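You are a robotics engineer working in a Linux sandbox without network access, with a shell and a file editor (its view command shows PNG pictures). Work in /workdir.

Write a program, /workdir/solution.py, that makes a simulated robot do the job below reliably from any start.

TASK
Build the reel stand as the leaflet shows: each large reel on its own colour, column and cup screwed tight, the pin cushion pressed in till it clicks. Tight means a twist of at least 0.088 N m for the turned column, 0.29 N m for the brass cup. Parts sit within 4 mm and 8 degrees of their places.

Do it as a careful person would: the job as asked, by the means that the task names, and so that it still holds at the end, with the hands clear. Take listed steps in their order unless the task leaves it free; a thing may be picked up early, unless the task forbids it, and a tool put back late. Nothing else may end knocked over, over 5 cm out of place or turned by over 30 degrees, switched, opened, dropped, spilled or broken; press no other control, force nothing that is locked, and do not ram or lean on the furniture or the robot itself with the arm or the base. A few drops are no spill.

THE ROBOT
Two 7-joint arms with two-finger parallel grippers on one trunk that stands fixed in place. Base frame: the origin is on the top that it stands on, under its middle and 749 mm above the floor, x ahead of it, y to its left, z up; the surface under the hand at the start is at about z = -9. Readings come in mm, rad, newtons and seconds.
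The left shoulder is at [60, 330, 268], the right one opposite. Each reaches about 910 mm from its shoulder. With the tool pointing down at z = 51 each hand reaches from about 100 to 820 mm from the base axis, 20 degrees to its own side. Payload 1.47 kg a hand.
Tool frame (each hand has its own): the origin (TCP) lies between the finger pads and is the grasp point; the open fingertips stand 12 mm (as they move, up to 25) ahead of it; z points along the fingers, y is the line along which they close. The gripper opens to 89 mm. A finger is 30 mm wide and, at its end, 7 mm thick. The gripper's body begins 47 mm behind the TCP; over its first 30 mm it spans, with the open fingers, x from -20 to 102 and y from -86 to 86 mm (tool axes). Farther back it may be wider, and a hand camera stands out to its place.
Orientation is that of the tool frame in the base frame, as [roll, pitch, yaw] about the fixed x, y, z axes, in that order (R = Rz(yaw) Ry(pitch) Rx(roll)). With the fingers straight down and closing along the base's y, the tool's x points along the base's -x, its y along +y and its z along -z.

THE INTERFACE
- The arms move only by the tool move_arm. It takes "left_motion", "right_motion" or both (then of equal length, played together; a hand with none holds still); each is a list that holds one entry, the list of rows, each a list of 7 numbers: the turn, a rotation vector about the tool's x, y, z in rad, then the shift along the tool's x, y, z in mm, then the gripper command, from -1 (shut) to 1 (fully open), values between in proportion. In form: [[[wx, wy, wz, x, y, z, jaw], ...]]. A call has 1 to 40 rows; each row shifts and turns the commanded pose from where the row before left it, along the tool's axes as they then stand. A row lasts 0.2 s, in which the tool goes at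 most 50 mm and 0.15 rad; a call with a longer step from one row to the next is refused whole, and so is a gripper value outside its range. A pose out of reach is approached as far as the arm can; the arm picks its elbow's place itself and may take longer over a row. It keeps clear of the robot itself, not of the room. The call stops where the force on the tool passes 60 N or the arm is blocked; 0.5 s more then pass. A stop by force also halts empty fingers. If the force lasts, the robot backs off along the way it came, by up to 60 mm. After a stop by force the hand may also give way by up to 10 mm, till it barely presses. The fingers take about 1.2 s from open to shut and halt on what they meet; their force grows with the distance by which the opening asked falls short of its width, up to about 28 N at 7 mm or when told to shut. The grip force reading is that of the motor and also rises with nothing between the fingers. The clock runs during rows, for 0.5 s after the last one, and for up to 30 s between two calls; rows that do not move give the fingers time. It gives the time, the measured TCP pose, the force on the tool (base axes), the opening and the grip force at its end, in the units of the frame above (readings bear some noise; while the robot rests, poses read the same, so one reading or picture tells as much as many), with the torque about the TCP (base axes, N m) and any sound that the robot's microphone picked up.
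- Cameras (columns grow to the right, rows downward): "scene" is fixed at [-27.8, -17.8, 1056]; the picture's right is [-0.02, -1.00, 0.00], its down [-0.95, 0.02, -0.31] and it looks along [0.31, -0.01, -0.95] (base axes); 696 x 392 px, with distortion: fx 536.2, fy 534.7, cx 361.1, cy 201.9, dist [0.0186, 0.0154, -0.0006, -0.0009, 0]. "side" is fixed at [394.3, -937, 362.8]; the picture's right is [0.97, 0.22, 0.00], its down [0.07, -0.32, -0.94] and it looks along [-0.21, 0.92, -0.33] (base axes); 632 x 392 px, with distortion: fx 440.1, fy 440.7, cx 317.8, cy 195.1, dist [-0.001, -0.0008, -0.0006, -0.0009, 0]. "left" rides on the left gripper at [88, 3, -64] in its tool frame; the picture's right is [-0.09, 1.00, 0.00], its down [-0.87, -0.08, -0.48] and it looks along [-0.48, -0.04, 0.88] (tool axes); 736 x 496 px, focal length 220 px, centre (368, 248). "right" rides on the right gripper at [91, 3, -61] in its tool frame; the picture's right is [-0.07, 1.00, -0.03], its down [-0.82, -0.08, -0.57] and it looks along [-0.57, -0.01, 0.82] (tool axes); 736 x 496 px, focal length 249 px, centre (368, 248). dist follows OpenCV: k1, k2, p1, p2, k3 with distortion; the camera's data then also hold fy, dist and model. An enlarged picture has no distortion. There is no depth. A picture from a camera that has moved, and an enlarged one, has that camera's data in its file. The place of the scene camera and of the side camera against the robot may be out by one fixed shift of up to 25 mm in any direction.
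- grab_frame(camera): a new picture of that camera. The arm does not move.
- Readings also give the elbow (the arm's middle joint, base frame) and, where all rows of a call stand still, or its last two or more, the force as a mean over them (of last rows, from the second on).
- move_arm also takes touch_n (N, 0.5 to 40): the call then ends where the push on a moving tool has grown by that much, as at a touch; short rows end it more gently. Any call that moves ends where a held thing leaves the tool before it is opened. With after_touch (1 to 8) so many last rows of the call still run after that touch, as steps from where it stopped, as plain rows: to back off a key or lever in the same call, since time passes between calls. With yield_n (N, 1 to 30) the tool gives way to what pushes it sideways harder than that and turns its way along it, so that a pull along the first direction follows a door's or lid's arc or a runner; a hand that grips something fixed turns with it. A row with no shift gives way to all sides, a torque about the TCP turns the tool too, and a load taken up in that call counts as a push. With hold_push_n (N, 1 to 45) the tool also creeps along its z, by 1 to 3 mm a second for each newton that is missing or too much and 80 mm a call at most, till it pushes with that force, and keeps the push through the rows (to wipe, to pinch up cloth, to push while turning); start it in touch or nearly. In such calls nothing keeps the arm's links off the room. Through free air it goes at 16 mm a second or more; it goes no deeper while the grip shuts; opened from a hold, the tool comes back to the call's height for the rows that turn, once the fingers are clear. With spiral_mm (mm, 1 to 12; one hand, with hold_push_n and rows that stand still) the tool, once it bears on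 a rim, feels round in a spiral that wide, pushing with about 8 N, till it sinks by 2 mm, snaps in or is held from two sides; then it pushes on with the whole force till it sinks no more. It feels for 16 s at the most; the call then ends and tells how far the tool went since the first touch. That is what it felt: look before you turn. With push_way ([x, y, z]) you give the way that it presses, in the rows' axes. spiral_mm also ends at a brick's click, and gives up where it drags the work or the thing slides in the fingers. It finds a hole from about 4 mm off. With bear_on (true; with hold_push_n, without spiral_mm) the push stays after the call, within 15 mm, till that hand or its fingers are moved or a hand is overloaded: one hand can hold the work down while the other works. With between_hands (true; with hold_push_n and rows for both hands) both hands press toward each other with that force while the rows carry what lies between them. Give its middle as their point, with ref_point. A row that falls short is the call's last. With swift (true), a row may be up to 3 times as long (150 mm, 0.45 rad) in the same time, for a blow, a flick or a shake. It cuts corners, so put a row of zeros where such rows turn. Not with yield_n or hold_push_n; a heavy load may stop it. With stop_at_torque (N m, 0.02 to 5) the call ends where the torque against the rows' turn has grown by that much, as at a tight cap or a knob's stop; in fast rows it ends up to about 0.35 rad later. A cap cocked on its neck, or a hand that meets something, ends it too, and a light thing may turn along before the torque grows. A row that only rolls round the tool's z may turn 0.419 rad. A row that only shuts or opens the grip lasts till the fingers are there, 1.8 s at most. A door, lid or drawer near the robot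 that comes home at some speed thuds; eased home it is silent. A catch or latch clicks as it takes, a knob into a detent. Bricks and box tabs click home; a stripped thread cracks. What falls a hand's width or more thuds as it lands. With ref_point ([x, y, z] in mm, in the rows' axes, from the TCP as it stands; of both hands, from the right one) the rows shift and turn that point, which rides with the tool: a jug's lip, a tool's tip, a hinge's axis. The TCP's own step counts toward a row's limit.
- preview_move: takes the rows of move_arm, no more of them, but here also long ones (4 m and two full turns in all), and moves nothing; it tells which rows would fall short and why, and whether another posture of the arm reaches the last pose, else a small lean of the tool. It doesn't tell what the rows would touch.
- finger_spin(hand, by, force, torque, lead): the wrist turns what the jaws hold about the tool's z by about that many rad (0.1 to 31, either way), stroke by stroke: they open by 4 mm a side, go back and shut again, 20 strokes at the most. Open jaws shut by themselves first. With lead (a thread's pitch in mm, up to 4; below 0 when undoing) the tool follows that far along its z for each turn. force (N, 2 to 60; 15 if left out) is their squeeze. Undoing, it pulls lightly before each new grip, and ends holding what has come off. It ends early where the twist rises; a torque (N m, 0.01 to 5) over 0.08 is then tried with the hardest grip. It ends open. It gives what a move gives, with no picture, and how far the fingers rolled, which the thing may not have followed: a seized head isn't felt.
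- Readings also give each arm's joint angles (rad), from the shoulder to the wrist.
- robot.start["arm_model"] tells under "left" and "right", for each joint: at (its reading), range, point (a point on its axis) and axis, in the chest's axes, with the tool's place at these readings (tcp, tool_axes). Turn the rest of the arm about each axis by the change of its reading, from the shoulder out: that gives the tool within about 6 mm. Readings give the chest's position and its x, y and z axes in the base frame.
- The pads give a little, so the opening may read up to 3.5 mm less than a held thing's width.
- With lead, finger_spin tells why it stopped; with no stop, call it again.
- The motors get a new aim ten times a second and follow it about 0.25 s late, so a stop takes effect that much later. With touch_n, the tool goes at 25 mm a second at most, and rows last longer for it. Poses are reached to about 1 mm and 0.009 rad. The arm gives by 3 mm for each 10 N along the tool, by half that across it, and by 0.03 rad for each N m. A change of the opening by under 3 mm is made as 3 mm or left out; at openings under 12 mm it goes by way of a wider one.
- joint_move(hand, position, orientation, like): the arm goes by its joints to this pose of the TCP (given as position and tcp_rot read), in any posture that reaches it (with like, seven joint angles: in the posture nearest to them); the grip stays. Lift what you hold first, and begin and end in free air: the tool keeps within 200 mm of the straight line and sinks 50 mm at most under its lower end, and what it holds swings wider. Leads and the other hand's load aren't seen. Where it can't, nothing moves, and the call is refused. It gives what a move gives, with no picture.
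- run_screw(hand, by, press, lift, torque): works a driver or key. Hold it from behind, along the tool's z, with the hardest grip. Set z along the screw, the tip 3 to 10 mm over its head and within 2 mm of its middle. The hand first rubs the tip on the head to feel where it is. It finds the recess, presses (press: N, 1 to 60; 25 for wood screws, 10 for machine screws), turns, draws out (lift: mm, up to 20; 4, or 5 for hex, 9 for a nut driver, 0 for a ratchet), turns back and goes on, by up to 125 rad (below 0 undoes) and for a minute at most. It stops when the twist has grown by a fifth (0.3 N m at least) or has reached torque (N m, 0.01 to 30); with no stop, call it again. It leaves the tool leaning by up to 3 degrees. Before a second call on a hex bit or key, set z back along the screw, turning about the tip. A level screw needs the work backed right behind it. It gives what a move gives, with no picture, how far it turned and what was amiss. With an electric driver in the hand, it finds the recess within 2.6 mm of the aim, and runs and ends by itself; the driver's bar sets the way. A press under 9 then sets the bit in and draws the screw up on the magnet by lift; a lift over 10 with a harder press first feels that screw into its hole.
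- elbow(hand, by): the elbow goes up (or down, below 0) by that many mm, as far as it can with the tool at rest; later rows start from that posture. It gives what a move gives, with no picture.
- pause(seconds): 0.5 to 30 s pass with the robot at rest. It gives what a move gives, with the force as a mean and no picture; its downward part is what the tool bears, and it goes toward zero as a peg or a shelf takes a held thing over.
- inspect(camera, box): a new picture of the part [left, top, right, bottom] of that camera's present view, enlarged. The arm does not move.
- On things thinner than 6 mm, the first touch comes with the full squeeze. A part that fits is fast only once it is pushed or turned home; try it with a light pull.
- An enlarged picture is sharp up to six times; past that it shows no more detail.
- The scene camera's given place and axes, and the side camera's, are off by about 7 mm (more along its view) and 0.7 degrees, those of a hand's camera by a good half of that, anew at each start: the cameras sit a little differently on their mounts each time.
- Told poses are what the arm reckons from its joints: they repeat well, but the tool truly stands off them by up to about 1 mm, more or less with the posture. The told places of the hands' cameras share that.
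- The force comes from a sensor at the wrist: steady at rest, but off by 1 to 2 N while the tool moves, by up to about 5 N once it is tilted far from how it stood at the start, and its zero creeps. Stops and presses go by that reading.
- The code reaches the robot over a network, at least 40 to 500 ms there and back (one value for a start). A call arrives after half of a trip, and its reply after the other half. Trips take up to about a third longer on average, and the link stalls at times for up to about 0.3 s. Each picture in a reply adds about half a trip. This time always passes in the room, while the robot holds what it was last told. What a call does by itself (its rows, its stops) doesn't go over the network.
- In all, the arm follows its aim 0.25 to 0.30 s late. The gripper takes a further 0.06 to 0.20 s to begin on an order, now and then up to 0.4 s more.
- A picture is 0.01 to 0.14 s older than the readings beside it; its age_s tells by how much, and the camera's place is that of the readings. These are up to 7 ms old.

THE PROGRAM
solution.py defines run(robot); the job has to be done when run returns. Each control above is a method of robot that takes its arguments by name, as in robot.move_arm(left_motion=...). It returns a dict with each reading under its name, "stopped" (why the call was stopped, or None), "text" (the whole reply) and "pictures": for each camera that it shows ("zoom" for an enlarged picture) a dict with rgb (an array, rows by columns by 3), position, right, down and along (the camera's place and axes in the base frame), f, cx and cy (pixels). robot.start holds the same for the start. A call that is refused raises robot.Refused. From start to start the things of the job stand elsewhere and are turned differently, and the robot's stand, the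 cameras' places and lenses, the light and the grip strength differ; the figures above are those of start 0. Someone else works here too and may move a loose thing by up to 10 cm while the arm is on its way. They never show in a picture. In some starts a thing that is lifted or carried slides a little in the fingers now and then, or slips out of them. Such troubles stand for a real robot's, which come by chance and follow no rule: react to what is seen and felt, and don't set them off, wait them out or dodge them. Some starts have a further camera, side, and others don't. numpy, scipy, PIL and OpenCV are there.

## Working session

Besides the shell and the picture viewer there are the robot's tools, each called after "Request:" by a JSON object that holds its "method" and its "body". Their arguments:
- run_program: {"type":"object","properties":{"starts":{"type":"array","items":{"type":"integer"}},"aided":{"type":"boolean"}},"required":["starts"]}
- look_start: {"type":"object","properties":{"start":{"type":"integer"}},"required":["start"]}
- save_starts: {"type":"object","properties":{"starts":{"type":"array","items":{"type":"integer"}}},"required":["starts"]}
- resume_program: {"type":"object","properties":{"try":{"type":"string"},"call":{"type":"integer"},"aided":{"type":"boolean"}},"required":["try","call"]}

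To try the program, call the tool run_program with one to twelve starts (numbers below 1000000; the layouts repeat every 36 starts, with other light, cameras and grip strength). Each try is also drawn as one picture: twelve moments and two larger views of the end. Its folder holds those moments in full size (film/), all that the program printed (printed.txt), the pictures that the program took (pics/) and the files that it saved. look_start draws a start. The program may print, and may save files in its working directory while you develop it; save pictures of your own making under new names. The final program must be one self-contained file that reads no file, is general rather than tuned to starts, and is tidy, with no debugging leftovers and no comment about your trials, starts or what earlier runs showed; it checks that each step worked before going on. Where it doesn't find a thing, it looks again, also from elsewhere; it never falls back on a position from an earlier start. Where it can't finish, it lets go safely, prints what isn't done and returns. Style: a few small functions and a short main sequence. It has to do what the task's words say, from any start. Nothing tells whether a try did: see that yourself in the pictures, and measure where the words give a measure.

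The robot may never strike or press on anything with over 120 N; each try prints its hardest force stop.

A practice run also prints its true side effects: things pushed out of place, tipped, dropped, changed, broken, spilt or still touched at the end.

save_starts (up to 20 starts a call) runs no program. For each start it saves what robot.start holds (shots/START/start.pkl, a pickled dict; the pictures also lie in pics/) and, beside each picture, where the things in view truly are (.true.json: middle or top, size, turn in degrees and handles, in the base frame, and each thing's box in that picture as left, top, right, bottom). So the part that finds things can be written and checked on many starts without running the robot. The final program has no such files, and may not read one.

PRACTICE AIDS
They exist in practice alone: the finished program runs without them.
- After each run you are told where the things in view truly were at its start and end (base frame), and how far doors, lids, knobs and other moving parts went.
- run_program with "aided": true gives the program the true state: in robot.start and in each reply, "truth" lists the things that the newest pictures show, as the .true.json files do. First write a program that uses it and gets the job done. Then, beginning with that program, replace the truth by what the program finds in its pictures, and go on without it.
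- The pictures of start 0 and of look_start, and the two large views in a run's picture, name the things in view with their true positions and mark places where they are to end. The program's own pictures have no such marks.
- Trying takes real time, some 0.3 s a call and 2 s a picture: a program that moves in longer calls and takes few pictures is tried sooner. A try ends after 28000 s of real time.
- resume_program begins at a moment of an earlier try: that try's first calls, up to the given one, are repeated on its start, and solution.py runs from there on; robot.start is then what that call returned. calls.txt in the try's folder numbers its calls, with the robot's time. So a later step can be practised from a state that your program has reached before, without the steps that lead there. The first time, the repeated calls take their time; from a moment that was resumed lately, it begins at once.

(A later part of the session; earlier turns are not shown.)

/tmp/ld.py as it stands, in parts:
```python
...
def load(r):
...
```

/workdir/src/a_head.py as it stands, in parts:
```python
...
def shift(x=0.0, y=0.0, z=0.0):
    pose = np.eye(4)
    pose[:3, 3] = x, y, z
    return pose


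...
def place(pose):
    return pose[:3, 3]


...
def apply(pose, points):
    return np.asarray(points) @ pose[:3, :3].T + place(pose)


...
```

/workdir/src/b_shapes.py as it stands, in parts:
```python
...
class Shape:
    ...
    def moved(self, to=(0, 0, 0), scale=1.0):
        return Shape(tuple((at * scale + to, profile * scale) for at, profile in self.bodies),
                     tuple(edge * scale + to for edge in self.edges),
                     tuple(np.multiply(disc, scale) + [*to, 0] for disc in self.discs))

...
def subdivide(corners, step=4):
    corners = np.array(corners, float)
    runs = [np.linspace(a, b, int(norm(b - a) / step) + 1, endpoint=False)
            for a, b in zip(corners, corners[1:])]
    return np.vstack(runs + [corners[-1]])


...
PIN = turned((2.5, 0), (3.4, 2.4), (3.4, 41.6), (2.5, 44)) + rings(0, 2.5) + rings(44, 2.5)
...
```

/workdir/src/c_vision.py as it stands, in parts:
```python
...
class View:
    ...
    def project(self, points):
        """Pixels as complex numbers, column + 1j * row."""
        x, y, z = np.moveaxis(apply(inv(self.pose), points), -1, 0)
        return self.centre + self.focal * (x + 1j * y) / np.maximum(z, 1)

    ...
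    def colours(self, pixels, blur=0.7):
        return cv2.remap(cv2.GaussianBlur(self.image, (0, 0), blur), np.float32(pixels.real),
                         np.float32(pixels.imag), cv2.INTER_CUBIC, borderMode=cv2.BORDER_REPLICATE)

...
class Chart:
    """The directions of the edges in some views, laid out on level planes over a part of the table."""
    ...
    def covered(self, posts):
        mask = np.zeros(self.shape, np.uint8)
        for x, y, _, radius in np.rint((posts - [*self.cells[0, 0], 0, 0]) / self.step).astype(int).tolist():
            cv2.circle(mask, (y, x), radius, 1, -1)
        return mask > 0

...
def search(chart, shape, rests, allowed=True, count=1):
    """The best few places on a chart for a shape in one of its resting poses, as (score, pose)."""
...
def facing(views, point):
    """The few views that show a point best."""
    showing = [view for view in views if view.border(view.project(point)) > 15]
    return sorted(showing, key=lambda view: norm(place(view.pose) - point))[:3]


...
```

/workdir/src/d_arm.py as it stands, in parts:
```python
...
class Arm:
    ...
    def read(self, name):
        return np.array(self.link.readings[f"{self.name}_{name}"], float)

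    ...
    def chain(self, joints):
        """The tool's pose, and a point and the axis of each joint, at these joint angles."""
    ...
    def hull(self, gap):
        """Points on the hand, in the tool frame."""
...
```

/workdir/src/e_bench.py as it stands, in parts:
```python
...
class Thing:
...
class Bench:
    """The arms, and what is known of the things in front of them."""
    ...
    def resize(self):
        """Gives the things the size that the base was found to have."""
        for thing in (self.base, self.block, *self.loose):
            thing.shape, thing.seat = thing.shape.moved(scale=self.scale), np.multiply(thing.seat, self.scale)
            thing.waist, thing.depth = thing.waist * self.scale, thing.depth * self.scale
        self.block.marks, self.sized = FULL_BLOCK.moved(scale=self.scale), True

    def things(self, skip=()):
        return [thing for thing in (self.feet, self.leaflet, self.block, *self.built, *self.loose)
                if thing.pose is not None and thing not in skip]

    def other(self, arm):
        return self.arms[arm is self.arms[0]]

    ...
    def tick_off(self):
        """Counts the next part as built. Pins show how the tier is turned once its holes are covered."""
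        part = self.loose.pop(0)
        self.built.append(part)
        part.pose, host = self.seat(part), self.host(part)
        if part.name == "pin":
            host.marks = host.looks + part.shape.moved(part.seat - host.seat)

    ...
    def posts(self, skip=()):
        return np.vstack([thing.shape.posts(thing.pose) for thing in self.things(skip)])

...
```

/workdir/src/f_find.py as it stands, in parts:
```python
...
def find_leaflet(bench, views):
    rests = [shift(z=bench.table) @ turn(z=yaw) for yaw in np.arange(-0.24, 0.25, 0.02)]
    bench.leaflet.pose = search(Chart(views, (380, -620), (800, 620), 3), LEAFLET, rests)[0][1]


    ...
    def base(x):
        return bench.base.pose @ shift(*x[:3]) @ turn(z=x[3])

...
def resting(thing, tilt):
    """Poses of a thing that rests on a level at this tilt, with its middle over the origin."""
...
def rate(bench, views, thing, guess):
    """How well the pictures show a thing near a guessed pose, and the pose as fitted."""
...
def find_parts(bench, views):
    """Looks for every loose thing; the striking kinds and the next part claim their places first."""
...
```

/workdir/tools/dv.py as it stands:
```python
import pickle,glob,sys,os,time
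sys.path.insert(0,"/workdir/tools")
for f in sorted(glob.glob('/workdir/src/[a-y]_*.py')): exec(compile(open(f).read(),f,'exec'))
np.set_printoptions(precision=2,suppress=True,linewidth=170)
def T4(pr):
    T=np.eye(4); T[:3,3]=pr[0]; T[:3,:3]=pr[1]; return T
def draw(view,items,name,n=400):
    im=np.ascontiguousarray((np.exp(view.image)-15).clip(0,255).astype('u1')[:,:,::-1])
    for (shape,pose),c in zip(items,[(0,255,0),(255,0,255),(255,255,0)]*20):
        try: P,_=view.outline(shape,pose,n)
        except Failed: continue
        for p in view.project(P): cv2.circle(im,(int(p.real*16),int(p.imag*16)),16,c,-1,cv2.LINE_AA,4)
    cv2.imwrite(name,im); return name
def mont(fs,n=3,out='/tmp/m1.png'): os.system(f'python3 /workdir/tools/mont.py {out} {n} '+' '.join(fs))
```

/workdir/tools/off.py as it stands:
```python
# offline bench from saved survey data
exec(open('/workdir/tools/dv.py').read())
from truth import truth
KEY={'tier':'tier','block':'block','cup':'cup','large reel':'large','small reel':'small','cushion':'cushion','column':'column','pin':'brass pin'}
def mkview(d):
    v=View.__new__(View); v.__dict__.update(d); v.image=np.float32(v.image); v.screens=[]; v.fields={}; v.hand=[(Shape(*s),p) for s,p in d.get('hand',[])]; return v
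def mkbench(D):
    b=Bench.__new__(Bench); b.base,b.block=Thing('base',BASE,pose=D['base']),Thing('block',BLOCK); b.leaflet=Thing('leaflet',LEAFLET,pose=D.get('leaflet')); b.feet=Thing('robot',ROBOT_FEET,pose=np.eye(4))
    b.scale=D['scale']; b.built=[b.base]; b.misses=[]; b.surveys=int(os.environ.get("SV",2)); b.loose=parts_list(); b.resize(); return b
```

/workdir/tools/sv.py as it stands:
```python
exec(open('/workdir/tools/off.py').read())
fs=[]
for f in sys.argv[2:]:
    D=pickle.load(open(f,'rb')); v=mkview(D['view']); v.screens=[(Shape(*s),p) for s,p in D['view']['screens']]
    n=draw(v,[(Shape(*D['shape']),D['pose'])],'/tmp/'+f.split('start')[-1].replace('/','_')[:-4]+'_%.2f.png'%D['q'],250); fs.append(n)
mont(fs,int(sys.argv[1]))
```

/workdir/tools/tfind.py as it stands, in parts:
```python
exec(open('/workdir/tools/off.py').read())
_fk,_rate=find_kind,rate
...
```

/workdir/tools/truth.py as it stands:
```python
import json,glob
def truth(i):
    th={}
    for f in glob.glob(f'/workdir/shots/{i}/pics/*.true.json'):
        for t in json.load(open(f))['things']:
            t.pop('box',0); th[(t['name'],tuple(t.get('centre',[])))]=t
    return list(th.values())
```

```bash
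cd /workdir && cat >> tools/off.py <<'E'
class Fake:
    Refused=KeyError
    def __init__(s,n): s.start=pickle.load(open(f'/workdir/shots/{n%36}/start.pkl','rb'))
    def grab_frame(s,camera): return s.start
def fullbench(D,n,key='found'):
    b=Bench(Fake(n)); b.base.pose=D['base']; b.leaflet.pose=D['leaflet']; b.scale=D['scale']; b.resize(); b.surveys=2
    for _ in range(D['built']-1): b.tick_off()
    for t,p in zip([b.block]+b.loose,D[key]): t.pose=p
    return b
E
cat > /tmp/t2.py <<'E'
exec(open('/workdir/tools/off.py').read())
import collections,re
b=Bench(Fake(8)); R=[r for n in (152,157) for r in pickle.load(open(f'runs/021_start{n}/ex.pkl','rb'))['out']]
print(collections.Counter(r.get('fail','')[:100] for r in R)); print(collections.Counter(re.sub(r'[-\d.]+','#',r.get('preview',''))[:120] for r in R))
for r in R:
    r['c']='F' if 'got' not in r else 'J' if abs(r['got']-r['j']).max()>.1 else 'p' if 'meet' in r['preview'] else '.'
R.sort(key=lambda r:r['apart'])
for k in range(0,len(R),40): print('%.0f'%R[k]['apart'],''.join(r['c'] for r in R[k:k+40]))
print(b.arms[0].model); print(R[0]['other'])
E
python3 /tmp/t2.py
```

```text
Counter({'': 218, 'joint_move was refused: it found no way there; nothing moved': 62})
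Counter({'every row is in reach': 207, '': 62, "right hand would fall short: row # (row #: the arm would meet the robot's body; short by # mm and # rad; no clear postur": 2, "left hand would fall short: row # (row #: the arm would meet the robot's body; short by # mm and # rad; no clear posture": 1, "left hand would fall short: row #, #, #, #, #, #, #, #, #, #, #, # (row #: the arm would meet the robot's body; short by": 1, 'left hand would fall short: row #, #, #, #, #, #, #, # (row #: the arm would meet the other arm; short by # mm and # rad': 1, 'left hand would fall short: row #, #, #, #, #, #, #, #, #, #, #, # (row #: the arm would meet the other arm; short by # ': 1, 'left hand would fall short: row #, #, # (row #: the arm would meet the other arm; short by # mm and # rad; no clear post': 1, "right hand would fall short: row #, #, #, #, #, #, #, #, #, #, #, # (row #: the arm would meet the robot's body; short b": 1, "left hand would fall short: row #, #, #, #, #, # (row #: the arm would meet the robot's body; short by # mm and # rad; n": 1, "right hand would fall short: row #, # (row #: the arm would meet the robot's body; short by # mm and # rad; no clear pos": 1, 'right hand would fall short: row #, #, #, #, #, #, #, #, #, # (row #: the arm would meet the other arm; short by # mm an': 1})
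-15 .pFFFFFF.FFF..FFpFFF.FFFFpFFF.F.F.FF....
1 F.FFFFFF.F.FpFpFpFFFpFFFF..F.FFF..F..F.F
14 Fp.FF....F..F.pFF...Jp..F...............
26 F...F............F..p.........J.........
38 .....................................F..
48 ..................J..............J......
59 .J......................................
{'at': array([ 1.28, -0.38, -0.74,  2.1 , -0.26,  1.34, -2.51]), 'range': array([[-3.05,  3.05],
       [-2.02,  2.06],
       [-3.05,  3.05],
       [-0.05,  3.16],
       [-3.05,  3.05],
       [-1.66,  3.11],
       [-3.05,  3.05]]), 'point': array([[ 60. , 330. ,   0. ],
       [ 60. , 330. ,   0. ],
       [ 28.5, 434.4, 272. ],
       [ 72.9, 410.3, 286.4],
       [367.4, 219.2, 280.3],
       [367.4, 219.2, 280.3],
       [428.7, 174.3, 183.3]]), 'axis': array([[ 0.  ,  0.  , -1.  ],
       [ 0.96,  0.29,  0.  ],
       [ 0.11, -0.36, -0.93],
       [ 0.52,  0.81, -0.25],
       [-0.78,  0.58,  0.23],
       [ 0.59,  0.81, -0.  ],
       [ 0.  ,  0.  ,  1.  ]]), 'slides': array([0., 0., 0., 0., 0., 0., 0.]), 'tcp': array([428.7, 174.3,  33.5]), 'tool_axes': array([[-1., -0.,  0.],
       [-0.,  1., -0.],
       [ 0., -0., -1.]])}
[-0.09 -0.67 -0.    1.8   0.    2.02 -0.09]
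```

```bash
cd /workdir && cat > /tmp/t2.py <<'E'
exec(open('/workdir/tools/off.py').read())
from scipy.optimize import differential_evolution
b=Bench(Fake(8)); R=[r for n in (152,157) for r in pickle.load(open(f'runs/021_start{n}/ex.pkl','rb'))['out']]
b.base.pose=shift(450,0,-5)
F=[];y=[]
for r in R:
    arm=b.arms[r['arm']=='right']; o=b.other(arm); _,P,A=o.chain(r['other'])
    for j,bad in ((r['j'],'got' not in r),)+(((r['j0'],'meet' in r['preview']),) if 'got' in r else ()):
        pose,p,a=arm.chain(j); hull=apply(pose,arm.hull(50))
        mine=dict(hull=hull,w=subdivide([p[5],p[6],apply(pose,[0,0,-100])],20),fore=subdivide([p[3],p[4]],20),hp=[p[5]+45*a[5]],hm=[p[5]-45*a[5]])
        theirs=dict(col=subdivide([P[0],P[0]-[0,0,260]],20),sp=[P[1]+55*A[1]],sm=[P[1]-55*A[1]],up=subdivide(P[1:],30),pole=subdivide([[0,0,0],[0,0,150]],20))
        F.append([cdist(u,v).min() for u in mine.values() for v in theirs.values()]); y.append(bad); names=[u+'-'+v for u in mine for v in theirs]
        r.setdefault('i',[]).append(len(y)-1)
F=np.array(F);y=np.array(y); lo=F[~y].min(0); left=y.copy()
for _ in range(8):
    hit=(F<lo)&left[:,None]; k=hit.sum(0).argmax()
    if hit[:,k].sum()==0: break
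    print(names[k],'ok min',np.sort(F[~y,k])[:6].round(),'explains',np.sort(F[hit[:,k],k]).round()); left&=~hit[:,k]
print('left',left.sum())
for r in R:
    for i in r['i']:
        if left[i]: print(r['arm'],place(r['tool']).round(),r['tool'][:3,2],r['j'][6].round(1),'%.0f'%r['apart'],[(names[k],int(F[i,k]),int(lo[k])) for k in np.argsort(F[i]-lo)[:2]],r.get('preview','')[-200:][:30])
E
python3 /tmp/t2.py
```

```text
w-sp ok min [108. 114. 116. 117. 119. 121.] explains [ 90.  91.  91.  94.  97.  98.  99.  99. 100. 100. 105. 105. 107. 108.]
hull-sm ok min [52. 54. 56. 61. 63. 64.] explains [26. 30. 35. 35. 40. 41. 41. 43. 43. 46. 48. 49. 50.]
hull-col ok min [61. 61. 63. 64. 66. 66.] explains [46. 51. 52. 55. 55. 59.]
w-sm ok min [112. 114. 117. 118. 119. 120.] explains [ 90. 108.]
hull-sp ok min [42. 58. 58. 59. 60. 60.] explains [38.]
hull-up ok min [70. 71. 74. 74. 74. 76.] explains [68.]
left 36
left [ 164. -232.   45.] [ 0. -0. -1.] -2.4 -7 [('hull-col', 70, 61), ('w-col', 142, 132)] ow 14: the arm would meet the 
left [ 149. -269.   45.] [-0.42 -0.12 -0.9 ] 1.3 32 [('w-col', 149, 132), ('hull-col', 78, 61)]  3: the arm would meet the rob
left [ 201. -241.   45.] [ 0.25 -0.15 -0.96] 1.1 8 [('hull-col', 79, 61), ('w-col', 152, 132)] row 7: the arm would meet the 
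left [ 202. -200.   45.] [ 0.29  0.04 -0.96] -1.3 5 [('w-col', 157, 132), ('w-sp', 135, 108)] row 3: the arm would meet the 
left [  87. -118.   45.] [ 0.26  0.14 -0.96] -0.8 28 [('w-sp', 136, 108), ('hull-sp', 74, 41)] 
left [ 269. -245.   45.] [ 0.42  0.1  -0.9 ] -1.2 4 [('hull-col', 81, 61), ('fore-sp', 135, 114)] row 12: the arm would meet the
left [  61. -150.   45.] [-0.1   0.11 -0.99] -2.5 3 [('w-sp', 109, 108), ('hull-sp', 58, 41)] 
left [ 124. -169.   45.] [-0.02 -0.15 -0.99] -0.3 31 [('hull-col', 71, 61), ('hull-up', 87, 69)] 
left [  73. -157.   45.] [-0.14  0.04 -0.99] -2.0 8 [('w-sp', 116, 108), ('hull-sp', 52, 41)] 
left [  55. -183.   45.] [ 0.29 -0.07 -0.96] -1.4 11 [('w-sp', 115, 108), ('hull-sp', 53, 41)] 
left [ 102. -165.   45.] [-0.11  0.1  -0.99] -2.5 2 [('w-sp', 108, 108), ('hull-sp', 44, 41)] 
right [ 88. 109.  45.] [ 0.13 -0.26 -0.96] -0.4 18 [('w-sm', 126, 111), ('hull-col', 90, 61)] 
right [ 71. 136.  45.] [ 0.25 -0.16 -0.96] -0.8 14 [('hull-sm', 58, 51), ('w-sm', 119, 111)] 
right [126. 167.  45.] [-0.18 -0.24 -0.96] 0.4 1 [('hull-sm', 52, 51), ('w-sm', 114, 111)] 
right [150. 223.  45.] [-0.13 -0.07 -0.99] -2.3 -3 [('hull-col', 67, 61), ('w-col', 144, 132)]  14: the arm would meet the ro
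right [173. 289.  45.] [-0.11  0.42 -0.9 ] 2.2 19 [('hull-col', 72, 61), ('w-col', 149, 132)] row 3: the arm would meet the 
right [185. 284.  45.] [-0. -0. -1.] 0.8 -13 [('w-col', 133, 132), ('hull-col', 66, 61)] (row 14: the arm would meet th
right [ 77. 144.  45.] [ 0.12 -0.09 -0.99] -0.8 10 [('w-sm', 117, 111), ('hull-sm', 59, 51)] 
left [  54. -198.   45.] [-0.19 -0.23 -0.96] 2.1 9 [('w-sp', 112, 108), ('hull-sp', 57, 41)] 
left [  80. -166.   45.] [ 0. -0. -1.] -2.8 3 [('w-sp', 110, 108), ('hull-sp', 62, 41)] 
left [ 178. -250.   45.] [-0.06 -0.14 -0.99] -0.7 14 [('hull-col', 69, 61), ('w-col', 155, 132)] row 9: the arm would meet the 
left [  95. -149.   45.] [ 0.29  0.04 -0.96] -1.1 15 [('w-sp', 121, 108), ('hull-sp', 58, 41)] 
left [ 111. -210.   45.] [-0.17 -0.24 -0.96] 2.1 18 [('w-sp', 122, 108), ('hull-sp', 66, 41)] 
left [  72. -104.   45.] [ 0.21  0.38 -0.9 ] -0.3 7 [('w-sp', 118, 108), ('hull-pole', 70, 37)] 
left [ 128. -190.   45.] [ 0.36 -0.25 -0.9 ] -1.6 21 [('hull-sp', 52, 41), ('w-sp', 123, 108)] 
left [  82. -155.   45.] [ 0.  0. -1.] -1.5 12 [('hull-sp', 52, 41), ('w-sp', 121, 108)] 
left [ 113. -167.   45.] [ 0.  0. -1.] -1.4 9 [('w-sp', 118, 108), ('hull-sp', 58, 41)] 
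left [  66. -136.   45.] [-0.2   0.21 -0.96] -2.6 5 [('w-sp', 112, 108), ('hull-sp', 58, 41)] 
left [  68. -184.   45.] [-0.25 -0.16 -0.96] -1.4 16 [('w-sp', 121, 108), ('hull-sp', 62, 41)] 
right [201. 355.  45.] [-0.01  0.15 -0.99] 2.8 -6 [('hull-up', 75, 69), ('w-col', 141, 132)] 
right [152. 192.  45.] [-0.  0. -1.] 1.6 11 [('w-sm', 120, 111), ('hull-sm', 71, 51)] 
right [126. 105.  45.] [ 0.13 -0.41 -0.9 ] -0.3 2 [('w-sm', 117, 111), ('hull-col', 87, 61)] 
right [132. 155.  45.] [-0.06 -0.14 -0.99] 0.2 15 [('hull-sm', 62, 51), ('w-sm', 125, 111)] 
right [ 79. 121.  45.] [ 0.12 -0.27 -0.96] -0.3 5 [('w-sm', 113, 111), ('hull-col', 76, 61)] 
right [137. 216.  45.] [-0.38 -0.21 -0.9 ] 0.7 18 [('hull-col', 66, 61), ('w-col', 148, 132)]  13: the arm would meet the ro
right [206. 209.  45.] [ 0.3  -0.01 -0.96] 1.7 6 [('w-col', 156, 132), ('w-sm', 136, 111)]  14 (row 5: the arm would meet
```

```bash
cd /workdir && awk '$1>=405 && $1<=428' runs/020_start145/log.txt | cut -c1-220; grep -h -B1 -A1 SPIRAL runs/020_*/log.txt | cut -c1-200; python3 tools/sv.py 2 runs/020_start145/v04{1,2}*.pkl
```

```text
405    locate tier r q 0.95 at [262.2  65.6  88.9] moved [ 0.1 -0.1] -0.0
407    seated pin q 0.96 [-0.7  0.3  2.1 -6.7] TRUE brass pin d [-0.5 -0.5 -0.9] tilt 0
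407 PART pin t 789.4 cpu 69
407   grasp pin right lean 0.00 at [ 351.6 -165.2   26. ]
410    locate pin r q 0.95 at [ 352.3 -165.5    4.1] moved [ 0.7 -0.3] 1.2
414    took 6.8 of 6.8 off [ 0.2 -0.4 -0.3]
420    hold pin q 0.95 foot [-1.4 -0.1  3. ] tilt [-0.   2.8 -0. ] tight 0.95 [ 0.3 -0.2  0.3] o 6.8 TRUE brass pin d [-0.3 -0.3 -0.1] tilt 0 x [-0.  1.  0.]
421    locate tier r q 0.96 at [262.   65.8  88.9] moved [-0.2  0.2] 0.2
424       r p [266.7, 22.1, 149.4] j7 -0.588 F [-1.7, -0.5, -0.7] Tz 0.02 o 6.8   touch
425       r p [266.9, 9.0, 136.5] j7 -0.572 F [1.2, -1.3, 7.4] Tz 0.01 o 6.8 SPIRAL  [0.0, -13.3, -2.2] 
427    inserted [  1.5 -13.7  -2.2]
428 FAILED in locate the tier is not where it was seen q 0.46
428 FAILED in look_at_stand the tier is not where it was seen q 0.46
428 FAILED in check_seated the tier is not where it was seen q 0.46
342       l p [266.8, 65.6, 156.5] j7 -0.087 F [0.2, 0.5, 0.2] Tz 0.01 o 28.8   touch
343       l p [263.5, 68.4, 130.5] j7 -0.094 F [0.2, 0.5, 0.5] Tz 0.01 o 28.8 SPIRAL  [-3.2, 2.7, -25.8]  it sank and bears again, or is held fro
345    inserted [-2.6  1.9  0.1]
--
310       r p [261.3, 64.9, 140.3] j7 0.745 F [-1.4, -1.3, 0.3] Tz 0.02 o 26.8   touch
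311       r p [262.8, 64.2, 130.9] j7 0.73 F [-1.8, -0.6, 0.3] Tz 0.02 o 26.8 SPIRAL  [1.4, -0.7, -9.1]  it sank and bears again, or is held fro
313    inserted [ 1.2 -0.2 -0.2]
--
333       r p [263.6, 65.2, 166.0] j7 0.033 F [-1.5, -1.1, 0.2] Tz 0.01 o 43.5   touch
334       r p [261.4, 63.6, 159.3] j7 0.045 F [-1.5, -1.1, 0.3] Tz 0.0 o 43.5 SPIRAL  [-2.0, -1.3, -6.9]  it sank and bears again, or is held fro
336    inserted [-1.2 -1.   2.6]
--
401       r p [218.3, 61.3, 150.0] j7 0.986 F [-2.0, -1.0, -0.1] Tz 0.01 o 6.8   touch
402       r p [217.6, 60.6, 139.0] j7 0.983 F [-1.6, -0.7, 0.3] Tz 0.0 o 6.8 SPIRAL  [-0.5, -0.9, -11.0]  it sank and bears again, or is held fro
404    inserted [-0.7 -0.5 -0.1]
--
424       r p [266.7, 22.1, 149.4] j7 -0.588 F [-1.7, -0.5, -0.7] Tz 0.02 o 6.8   touch
425       r p [266.9, 9.0, 136.5] j7 -0.572 F [1.2, -1.3, 7.4] Tz 0.01 o 6.8 SPIRAL  [0.0, -13.3, -2.2] 
427    inserted [  1.5 -13.7  -2.2]
--
486       r p [316.1, 48.7, 150.0] j7 1.147 F [-1.2, -0.7, 0.1] Tz 0.01 o 6.8   touch
487       r p [316.1, 49.3, 138.6] j7 1.147 F [-1.0, -0.7, 0.3] Tz 0.01 o 6.8 SPIRAL  [0.1, 0.0, -11.3]  it sank and bears again, or is held fro
489    inserted [-0.1  1.3 -0.3]
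--
523       l p [368.3, 161.4, 144.1] j7 2.173 F [0.0, -0.1, 0.0] Tz 0.0 o 6.5   touch
524       l p [367.8, 161.0, 133.7] j7 2.173 F [-2.5, -1.9, 1.0] Tz -0.02 o 6.5 SPIRAL  [-0.8, -0.4, 0.0]  it sank and bears again, or is held fro
526    inserted [-0.5  0.1  0.6]
--
570       l p [388.9, 77.4, 144.6] j7 -0.782 F [0.4, -0.4, 0.4] Tz -0.02 o 6.5   touch
571       l p [381.5, 82.8, 133.5] j7 -0.803 F [-0.6, -6.6, 10.3] Tz 0.0 o 6.5 SPIRAL  [-7.7, 5.2, -0.2] 
573    inserted [-6.5  4.2  0.3]
--
125       r p [284.7, 55.1, 110.1] j7 0.232 F [-0.2, 0.3, 0.0] Tz 0.01 o 29.5   touch
126       r p [278.6, 48.3, 97.8] j7 0.251 F [5.8, -4.3, 10.6] Tz 0.0 o 29.5 SPIRAL  [-6.1, -6.3, -3.0] 
128    inserted [-5.3 -5.5  1.9]
--
355       l p [278.6, 49.6, 153.2] j7 0.056 F [-0.1, 0.3, 0.0] Tz -0.01 o 27.6   touch
356       l p [277.0, 49.3, 129.2] j7 0.065 F [0.4, 0.3, 0.0] Tz 0.0 o 27.6 SPIRAL  [-1.6, -0.1, -24.1]  it sank and bears again, or is held fro
358    inserted [-0.6 -0.3  0.1]
--
517       r p [270.5, 92.0, 146.1] j7 -0.757 F [-1.0, 0.0, 0.0] Tz 0.0 o 6.7   touch
518       r p [269.6, 90.6, 133.8] j7 -0.759 F [-1.3, 6.7, 4.8] Tz -0.01 o 6.7 SPIRAL  [-1.0, -1.4, -1.4] 
520    inserted [-0.6  0.1 -1.5]
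--
484       l p [260.4, 12.0, 146.8] j7 -1.806 F [0.1, 0.1, 1.2] Tz 0.01 o 6.8   touch
485       l p [259.2, 11.5, 134.5] j7 -1.806 F [0.0, 0.1, 1.7] Tz 0.01 o 6.8 SPIRAL  [-1.7, 0.4, -12.3]  it sank and bears again, or is held fro
487    inserted [-1.1 -1.   0.4]
--
708       r p [346.6, 37.5, 146.1] j7 -2.512 F [0.1, 0.2, -0.2] Tz -0.01 o 6.8   touch
709       r p [351.2, 38.0, 133.7] j7 -2.525 F [-10.2, -0.3, 8.6] Tz -0.01 o 6.8 SPIRAL  [4.7, 0.1, -1.9] 
711    inserted [ 3.9  0.7 -0.5]
--
122       l p [314.3, -105.4, 112.9] j7 -0.278 F [-0.3, 0.3, 0.3] Tz -0.02 o 29.2   touch
123       l p [314.3, -103.9, 101.7] j7 -0.25 F [0.4, -0.5, 0.3] Tz -0.01 o 29.6 SPIRAL  [-0.2, 1.7, -11.2]  it sank and bears again, or is held fro
125    inserted [2.4 0.3 3.4]
--
376       l p [315.1, -102.8, 154.7] j7 0.469 F [-0.1, -0.4, -0.2] Tz -0.01 o 27.5   touch
377       l p [313.7, -102.7, 130.9] j7 0.478 F [-0.1, -0.7, 0.0] Tz -0.01 o 27.5 SPIRAL  [-1.5, 0.2, -23.7]  it sank and bears again, or is held fro
379    inserted [-0.5  0.2 -0.3]
--
312       l p [306.9, -29.5, 137.2] j7 -0.745 F [0.1, -0.8, 0.2] Tz 0.0 o 26.4   touch
313       l p [307.7, -28.5, 128.2] j7 -0.756 F [0.2, -1.0, 0.2] Tz -0.02 o 26.4 SPIRAL  [1.1, 1.1, -8.8]  it sank and bears again, or is held fro
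315    inserted [ 1.   0.5 -0.1]
--
340       r p [308.8, -29.9, 162.3] j7 -0.042 F [-0.2, -0.4, -0.8] Tz 0.01 o 42.0   touch
341       r p [308.3, -30.3, 157.1] j7 -0.044 F [-0.8, 0.4, -0.7] Tz -0.02 o 42.0 SPIRAL  [0.0, -0.3, 0.1]  it sank and bears again, or is held fro
343    inserted [-0.4 -0.5  3. ]
--
435       r p [268.0, -34.5, 146.6] j7 0.876 F [-0.9, -0.5, -0.1] Tz 0.0 o 6.8   touch
436       r p [267.6, -35.6, 135.4] j7 0.873 F [-0.8, -0.2, 0.8] Tz 0.0 o 6.8 SPIRAL  [-0.7, -1.4, -11.1]  it sank and bears again, or is held fro
438    inserted [-0.2 -0.2 -0.4]
--
379       r p [259.5, 42.0, 147.5] j7 0.401 F [0.4, -0.5, 0.1] Tz -0.01 o 25.6   touch
380       r p [257.4, 42.0, 124.3] j7 0.412 F [0.2, -0.8, 0.4] Tz -0.02 o 25.6 SPIRAL  [-1.9, -0.1, -22.8]  it sank and bears again, or is held fro
382    inserted [-1.1  0.4 -0.1]
--
514       r p [216.3, 46.2, 141.1] j7 1.182 F [1.2, -0.8, 0.3] Tz -0.03 o 6.3   touch
515       r p [216.5, 45.8, 130.6] j7 1.183 F [0.1, -0.7, 0.6] Tz -0.03 o 6.3 SPIRAL  [0.0, -0.8, -10.5]  it sank and bears again, or is held fro
517    inserted [-0.1  0.  -0.3]
--
365       r p [279.3, 111.8, 149.3] j7 0.705 F [-0.9, -0.7, -0.2] Tz 0.01 o 30.0   touch
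366       r p [279.3, 111.3, 138.9] j7 0.702 F [-1.0, -0.9, 0.1] Tz -0.01 o 30.0 SPIRAL  [-0.2, -0.9, -10.5]  it sank and bears again, or is held fro
368    inserted [ 0.8  0.3 -0.1]
```

View /tmp/m1.png

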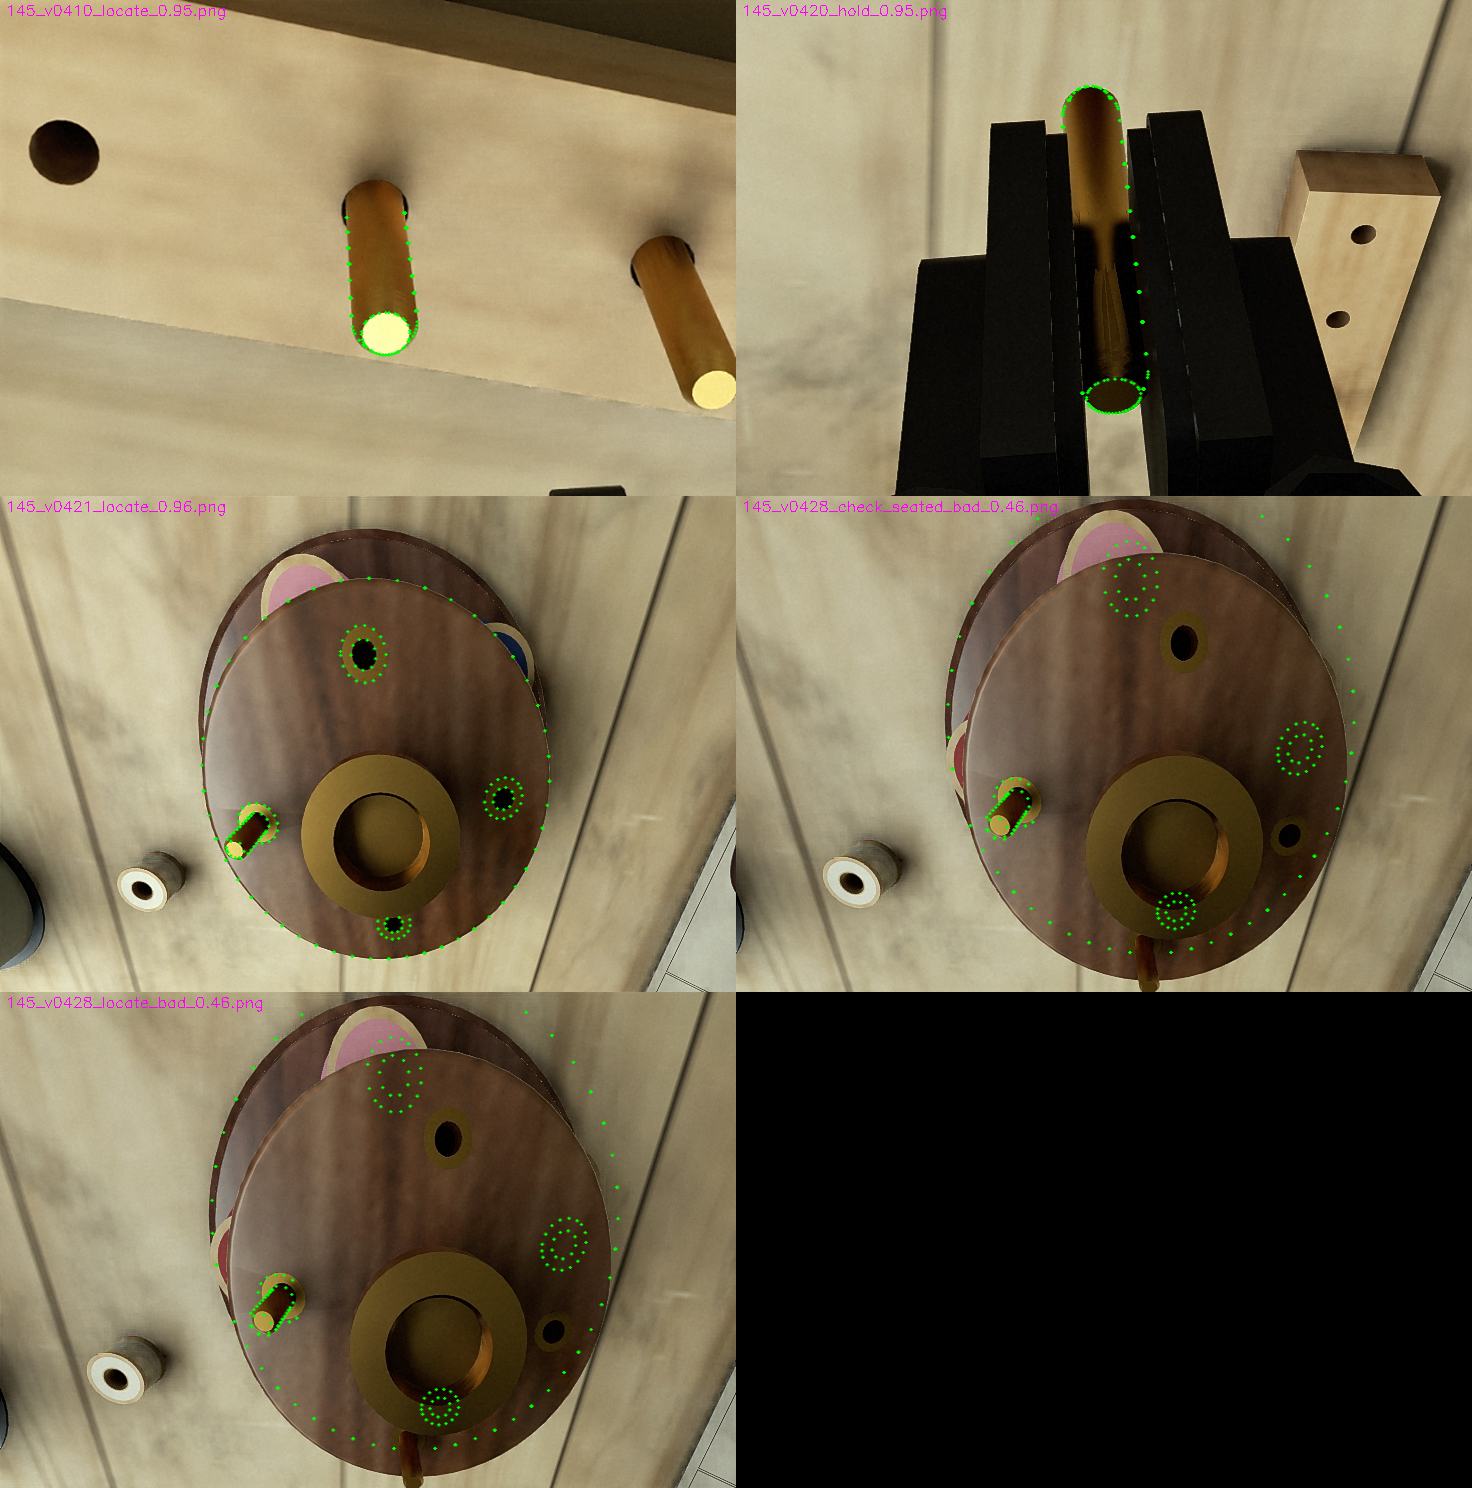

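```bash
cd /workdir && cat > tools/svv.py <<'E'
# survey view crop around a point: file n x y [x y ...]
exec(open('/workdir/tools/off.py').read())
fs=[]
for a in sys.argv[1:]:
    f,x,y=a.split(','); D=pickle.load(open(f,'rb')); b=fullbench(D,int(f.split('start')[1].split('/')[0])); V=[mkview(d) for d in D['views']]; p=np.array([float(x),float(y),0])
    v=facing(V,p)[0]; n=draw(v,[(t.looks,t.pose) for t in b.things([b.feet])],'/tmp/s%d.png'%len(fs),40); c=v.project(p); im=cv2.imread(n)
    cv2.imwrite(n,cv2.getRectSubPix(im,(400,300),(c.real,c.imag))); fs.append(n)
mont(fs,min(4,len(fs)))
E
python3 tools/svv.py runs/020_start144/sv3.pkl,520,135 runs/020_start144/sv2.pkl,317,203 runs/020_start150/sv4.pkl,412,222 runs/020_start146/sv4.pkl,275,525; grep -h -E 'survey base' runs/020_start150/log.txt | cut -c1-260 | sed -n '2p;4,7p'; awk '$1>=200 && $1<=290' runs/020_start144/log.txt | cut -c1-160 | grep -v hold
```

```text
136 survey base [ 303.2   24.3 -164. ] block [339 402   3]; colum [ 401 -189    8]T89; large [ 187 -313   15]; large [ 360 -342   15]; large [ 340 -131   15]; large [473  -8  15]; large [276 192  15]; tier [ 191 -160    7]; cup [393 189   8]; pin [285 390  20]
562 survey base [ 303.3   24.8 -163.2] block [339 403   3]; pin [417 403  15]; pin [394 414  20]; small [186 184   8]; small [127 221   8]; small [ 449 -333    8]; small [453 355   8]; cushi [459  93   8] cpu 183
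601 survey base [ 303.6   25.1 -163.5] block [339 403   3]; pin [415 215  15]; pin [393 415  20]; small [185 184   8]; small [127 221   8]; small [ 449 -333    8]; small [453 356   8]; cushi [459  93   8] cpu 213
640 survey base [ 303.3   24.7 -163.2] block [339 403   3]; pin [412 222  -4]T89; pin [393 415  20]; small [185 184   8]; small [126 221   8]; small [ 449 -332    8]; small [453 355   8]; cushi [459  93   8] cpu 244
673 survey base [ 304.1   24.9 -163.6] block [339 403   3]; pin [411 223  -4]T89; pin [393 415  20]; small [185 184   8]; small [127 221   8]; small [ 449 -332    8]; small [453 355   8]; cushi [459  94   8] cpu 270
200     ['heard: thud']
200       l p [316.9, 203.6, 209.5] j7 -0.349 F [-0.3, -0.4, 0.4] Tz -0.02 o 0.0   the held thing left the tool
200 FAILED in glide stopped (left hand): the held thing left the tool; the commanded pose is now the measured one q 0.97
200 FAILED in insert stopped (left hand): the held thing left the tool; the commanded pose is now the measured one q 0.97
205   done clear_hands
233    hues [1.2 0.8 1.4 1.3] next [5.1 4.1 7.5 7.2]
233 survey base [266.6  66.8 167.6] block [337 294   2]; large [311 197  15]; large [459 -31  15]; large [489 334  15]; large [503 236  15]; tier [ 201 -155    
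233   grasp large reel left lean 0.00 at [310.7 197.3  14.7]
238    locate large reel l q 0.94 at [310.1 197.5  -8.8] moved [-0.6  0.2] -1.2
242    took 36.3 of 36.2 off [-0.1 -0.  -0.1]
249    locate base l q 0.88 at [266.3  66.2  -8.8] moved [-0.3 -0.6] -0.0
252       l p [234.4, 11.0, 56.1] j7 -0.405 F [-0.1, 0.0, 0.5] Tz 0.01 o 36.3   touch
254    inserted [ 0.4 -0.3 -0.2]
255    locate base l q 0.86 at [266.4  66.5  -8.8] moved [0.1 0.3] 0.0
257    seated large reel q 0.96 [-0.4  0.5 -0.2 -0.9] TRUE large yellow d [-0.1 -1.5  0.2] tilt 0
257 PART large reel t 434.3 cpu 79
257   grasp large reel left lean 0.00 at [458.6 -31.4  14.7]
260    locate large reel l q 0.97 at [457.7 -31.5  -8.8] moved [-0.9 -0. ] -4.9
264    took 36.3 of 36.2 off [-0.5  0.5 -0.2]
271    locate base l q 0.84 at [266.9  66.8  -8.8] moved [0.5 0.3] -0.0
274       l p [309.7, 19.3, 56.4] j7 -0.607 F [0.1, 0.0, 0.7] Tz 0.0 o 36.3   touch
276    inserted [ 0.7 -0.   0. ]
277    locate base l q 0.85 at [266.9  66.6  -8.8] moved [-0.1 -0.2] 0.0
279    seated large reel q 0.96 [-0.9 -0.4 -0.1  0.5] TRUE large green  d [0.8 0.1 0.2] tilt 0
279 PART large reel t 469.1 cpu 84
279   grasp large reel left lean 0.00 at [488.6 333.5  14.7]
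284    locate large reel l q 0.97 at [488.3 333.8  -8.8] moved [-0.3  0.3] 4.5
288    took 35.3 of 36.2 off [-0.3  0.   0.3]
```

View /tmp/m1.png

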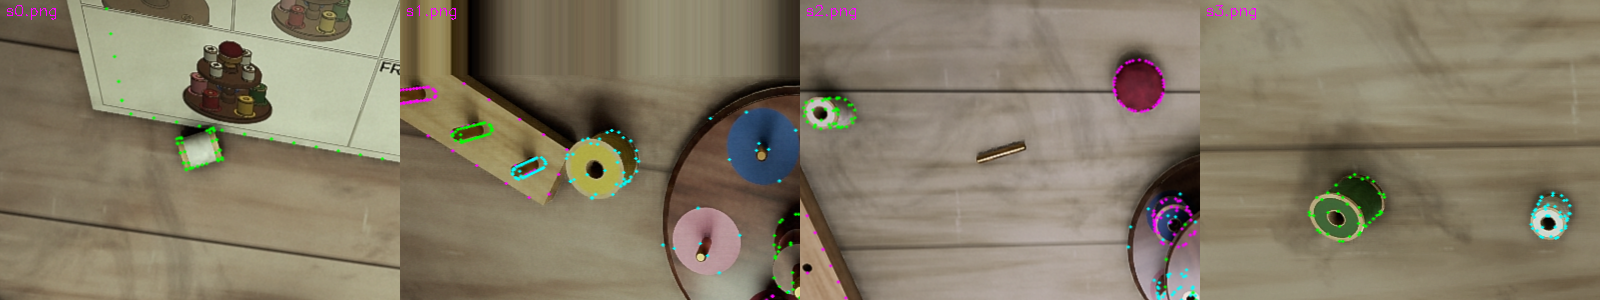

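```bash
cd /workdir && grep -n 'survey base' runs/01[6-9]_*/log.txt | grep -o '^[^ ]*\|pin \[[^;]*T[0-9]*' | paste -s | cut -c1-900; cat > /tmp/t3.py <<'E'
exec(open('/workdir/tools/off.py').read())
for f in sys.argv[1:]:
    D=pickle.load(open(f,'rb')); V=[mkview(d) for d in D['views']]
    if 'found' in D: b=fullbench(D,int(f.split('start')[1].split('/')[0]))
    else: b=mkbench(D); b.surveys=1; find_leaflet(b,V); find_parts(b,V)
    pin=Thing('pin',PIN.moved(scale=b.scale),tilts=(pi/2,))
    for t in b.loose:
        if t.name=='pin': t.pose=None
    ch=Chart(V,(-60,-680),(680,680),1.5); posts=b.posts(); free=~ch.covered(posts[posts[:,2]>b.table+1]); o=[]
    for s,p in search(ch,pin.shape,[shift(z=b.table)@r for r in resting(pin,pi/2)],free,12):
        q,p=rate(b,V,pin,p); v=facing(V,place(p))[:1]
        if not v: continue
        v=v[0]
        col=lambda a,c: v.colours(v.project(apply(p,np.array([[(0,y,z*pin.height) for z in np.linspace(a,c,9)] for y in (-2,0,2)])))).mean(1)
        mid=col(.1,.9); d=min(norm(mid-col(-.4,-.1),axis=1).mean(),norm(mid-col(1.1,1.4),axis=1).mean())
        o.append((q,'%d/%d/%d(%d,%d)'%(100*s,100*q,100*d,*apply(p,[0,0,22])[:2])))
    print(f[-16:],' '.join(x for _,x in sorted(o)[::-1][:6]))
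E
export OMP_NUM_THREADS=1 OPENBLAS_NUM_THREADS=1; ls runs/020_start150/sv[3-6].pkl data/sv11[0129].pkl | xargs -P2 -n1 python3 /tmp/t3.py
```

```text
runs/017_start0/log.txt:5:92	runs/017_start0/log.txt:7:125	runs/017_start0/log.txt:9:158	runs/017_start0/log.txt:11:190	runs/017_start0/log.txt:13:222	runs/017_start0/log.txt:15:254	runs/017_start0/log.txt:17:286	runs/018_start0/log.txt:5:92	runs/018_start0/log.txt:109:347	runs/018_start0/log.txt:154:483	runs/018_start0/log.txt:182:574	runs/018_start0/log.txt:210:665	runs/018_start0/log.txt:238:756	runs/018_start0/log.txt:267:849	runs/018_start0/log.txt:270:881	runs/019_start0/log.txt:4:91	runs/019_start0/log.txt:82:299	runs/019_start0/log.txt:165:518	pin [ 391 -129   -5]T89	runs/019_start0/log.txt:235:711	runs/019_start0/log.txt:247:757	runs/019_start0/log.txt:251:791	runs/019_start0/log.txt:255:825	runs/019_start0/log.txt:259:859	runs/019_start0/log.txt:263:893	runs/019_start3/log.txt:4:95
data/sv110.pkl 34/79/18(648,-474) 37/74/16(435,-473) 38/72/8(574,-474) 34/70/12(418,-473) 38/66/21(415,-29) 37/59/20(550,-500)
data/sv111.pkl 49/77/24(138,-370) 36/64/9(652,-623) 44/62/11(141,-285) 34/60/10(538,575) 35/56/6(397,561) 35/53/2(679,589)
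data/sv119.pkl 38/83/35(139,373) 40/75/11(138,-286) 41/67/45(138,285) 38/66/31(151,-15) 40/51/19(473,591) 36/48/12(429,-613)
data/sv112.pkl 31/83/28(215,452) 34/76/7(617,-495) 31/71/11(490,-478) 31/69/29(642,-466) 34/67/22(657,-463) 31/52/20(537,-473)
start150/sv3.pkl 35/71/13(265,386) 39/69/113(408,420) 39/66/6(551,-645) 38/63/49(143,371) 37/58/13(631,554) 35/48/2(508,582)
start150/sv4.pkl 43/83/163(411,222) 41/64/4(551,-646) 38/62/15(631,554) 39/61/26(404,417) 37/58/54(143,371) 34/48/8(572,-627)
start150/sv5.pkl 46/81/170(411,224) 39/72/211(411,421) 40/64/64(144,371) 38/64/12(631,554) 39/63/4(551,-645) 33/50/8(384,-614)
start150/sv6.pkl 35/83/11(384,-607) 42/83/165(411,222) 34/68/57(143,372) 40/63/5(551,-646) 39/62/11(630,554) 39/49/4(555,-588)
```

```bash
cd /workdir && python3 tools/svv.py runs/020_start150/sv3.pkl,412,222 runs/020_start150/sv4.pkl,412,222; python3 /tmp/t3.py runs/019_start0/sv3.pkl; grep -h 'stroke twist' runs/020_*/log.txt | awk '$4>0.05{printf "%.2f ", $4}'; echo; for d in runs/020_*; do grep -h YAWS $d/log.txt | python3 -c "
import sys
o=[]
for l in sys.stdin:
    L=eval(l.split('YAWS')[1]); d={n[:4]:y for n,c,y in L}
    if len(d)==2: o.append((d['uppe']-d['reel']+45)%90-45)
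print(o[-3:],end=' ')"; done; echo; grep -h calibrated runs/020_*/log.txt | sed 's/.*res/res/' | paste -s; grep -h hues runs/020_*/log.txt | awk '{$1="";print}' | head -30
```

```text
9_start0/sv3.pkl 50/84/164(390,-127) 42/72/15(142,-371) 36/68/20(142,-290) 37/64/5(518,-648) 41/62/6(629,550) 41/58/3(524,-589)
0.45 0.43 0.26 0.24 0.42 0.51 0.45 0.26 0.40 0.30 0.40 0.75 0.42 0.61 0.42 0.33 0.45 0.29 0.40 0.31 0.45 0.51 0.46 
[-16.0, -1.0, -1.0] [1.0, 0.0, 1.0] [0.0, 0.0, 0.0] [] [0.0, 0.0, 7.0] [0.0, 0.0, 2.0] [0.0, 0.0, 1.0] [0.0, 0.0, 1.0] [0.0, 0.0, 1.0] [0.0, -1.0, -1.0] [-1.0, -1.0, -1.0] [-1.0, -1.0, -1.0] 
res 0.54 views 14.0	res 0.60 views 14.0	res 1.05 views 13.0	res 0.85 views 14.0	res 0.58 views 14.0	res 1.43 views 14.0	res 2.19 views 14.0	res 0.65 views 14.0	res 0.53 views 14.0	res 0.65 views 14.0	res 1.16 views 14.0
 hues [2.6 2.4 1.2 1.3 1.4] next [5.1 5.2 5.1 7.5 7.1]
 hues [1.2 0.8 1.4 1.3] next [5.1 4.1 7.5 7.2]
 hues [1.3 1.5 0.5 0.4 0.3] next [5.3 5. 5.1 6.7 5.5]
 hues [2.1 0.9 0.6 1.1 0.4] next [7.4 4.8 4.9 6.8 6.4]
 hues [2.1 1. 0.6 1.1 0.4] next [7.3 5. 4.9 6.8 6.4]
 hues [2.4 1. 0.6 1. 0.9] next [7.2 5. 4.8 6.8 6. ]
 hues [0.7 0.9 1. ] next [7.6 6.8 7.5]
 hues [1.7 0.3 1. 0.2 0.7] next [4.9 4.7 4.2 5.9 6. ]
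 hues [1.3 0.8 0.4 1.4 0.4] next [5.3 4. 4.2 5.2 6.2]
 hues [1.3 0.8 0.5 1.4 0.4] next [5.1 4.1 4.4 5.2 6.1]
 hues [1.2 0.8 0.1 1.5 0.3] next [5.3 4. 4.4 5.2 6.2]
 hues [0.2 0.4 0.2 0.4] next [9.6 4.5 4.1 6.1 6.1]
 hues [3. 0.2 0.6 0.3 0.5] next [5.3 4.6 4.3 6.3 6.2]
 hues [0.4 0.4] next [6.5 6.7]
 hues [4.3 0.5 0.6 1.2 0.3] next [6.2 4.9 4.5 5.9 7.2]
 hues [1.3 1.2 0.5 0.4 0.8] next [5.5 5. 5.3 7.3 5.4]
 hues [1.1 1.3 0.5 0.4 0.8] next [5.5 4.9 5.4 7.2 5.6]
 hues [1.2 1.3 0.5 0.4 0.8] next [5.6 5. 5.4 7.4 5.5]
 hues [2.9 0.3 0.7 0.6 0.4] next [7.2 6.2 5.6 7.4 6.2]
 hues [2.7 0.5 0.5 0.7 0.3] next [7.3 6.5 5.6 7.4 6.7]
 hues [1.9 1.1 0.9 0.6 0.5] next [6.3 4.8 3.9 6.5 4.5]
 hues [1.9 1.1 1.2 0.4 0.5] next [6.2 4.7 3.9 6.5 4.5]
 hues [1.4 0.3 0.6 0.4 0.5] next [5.6 4.6 4.3 5.7 6.3]
```

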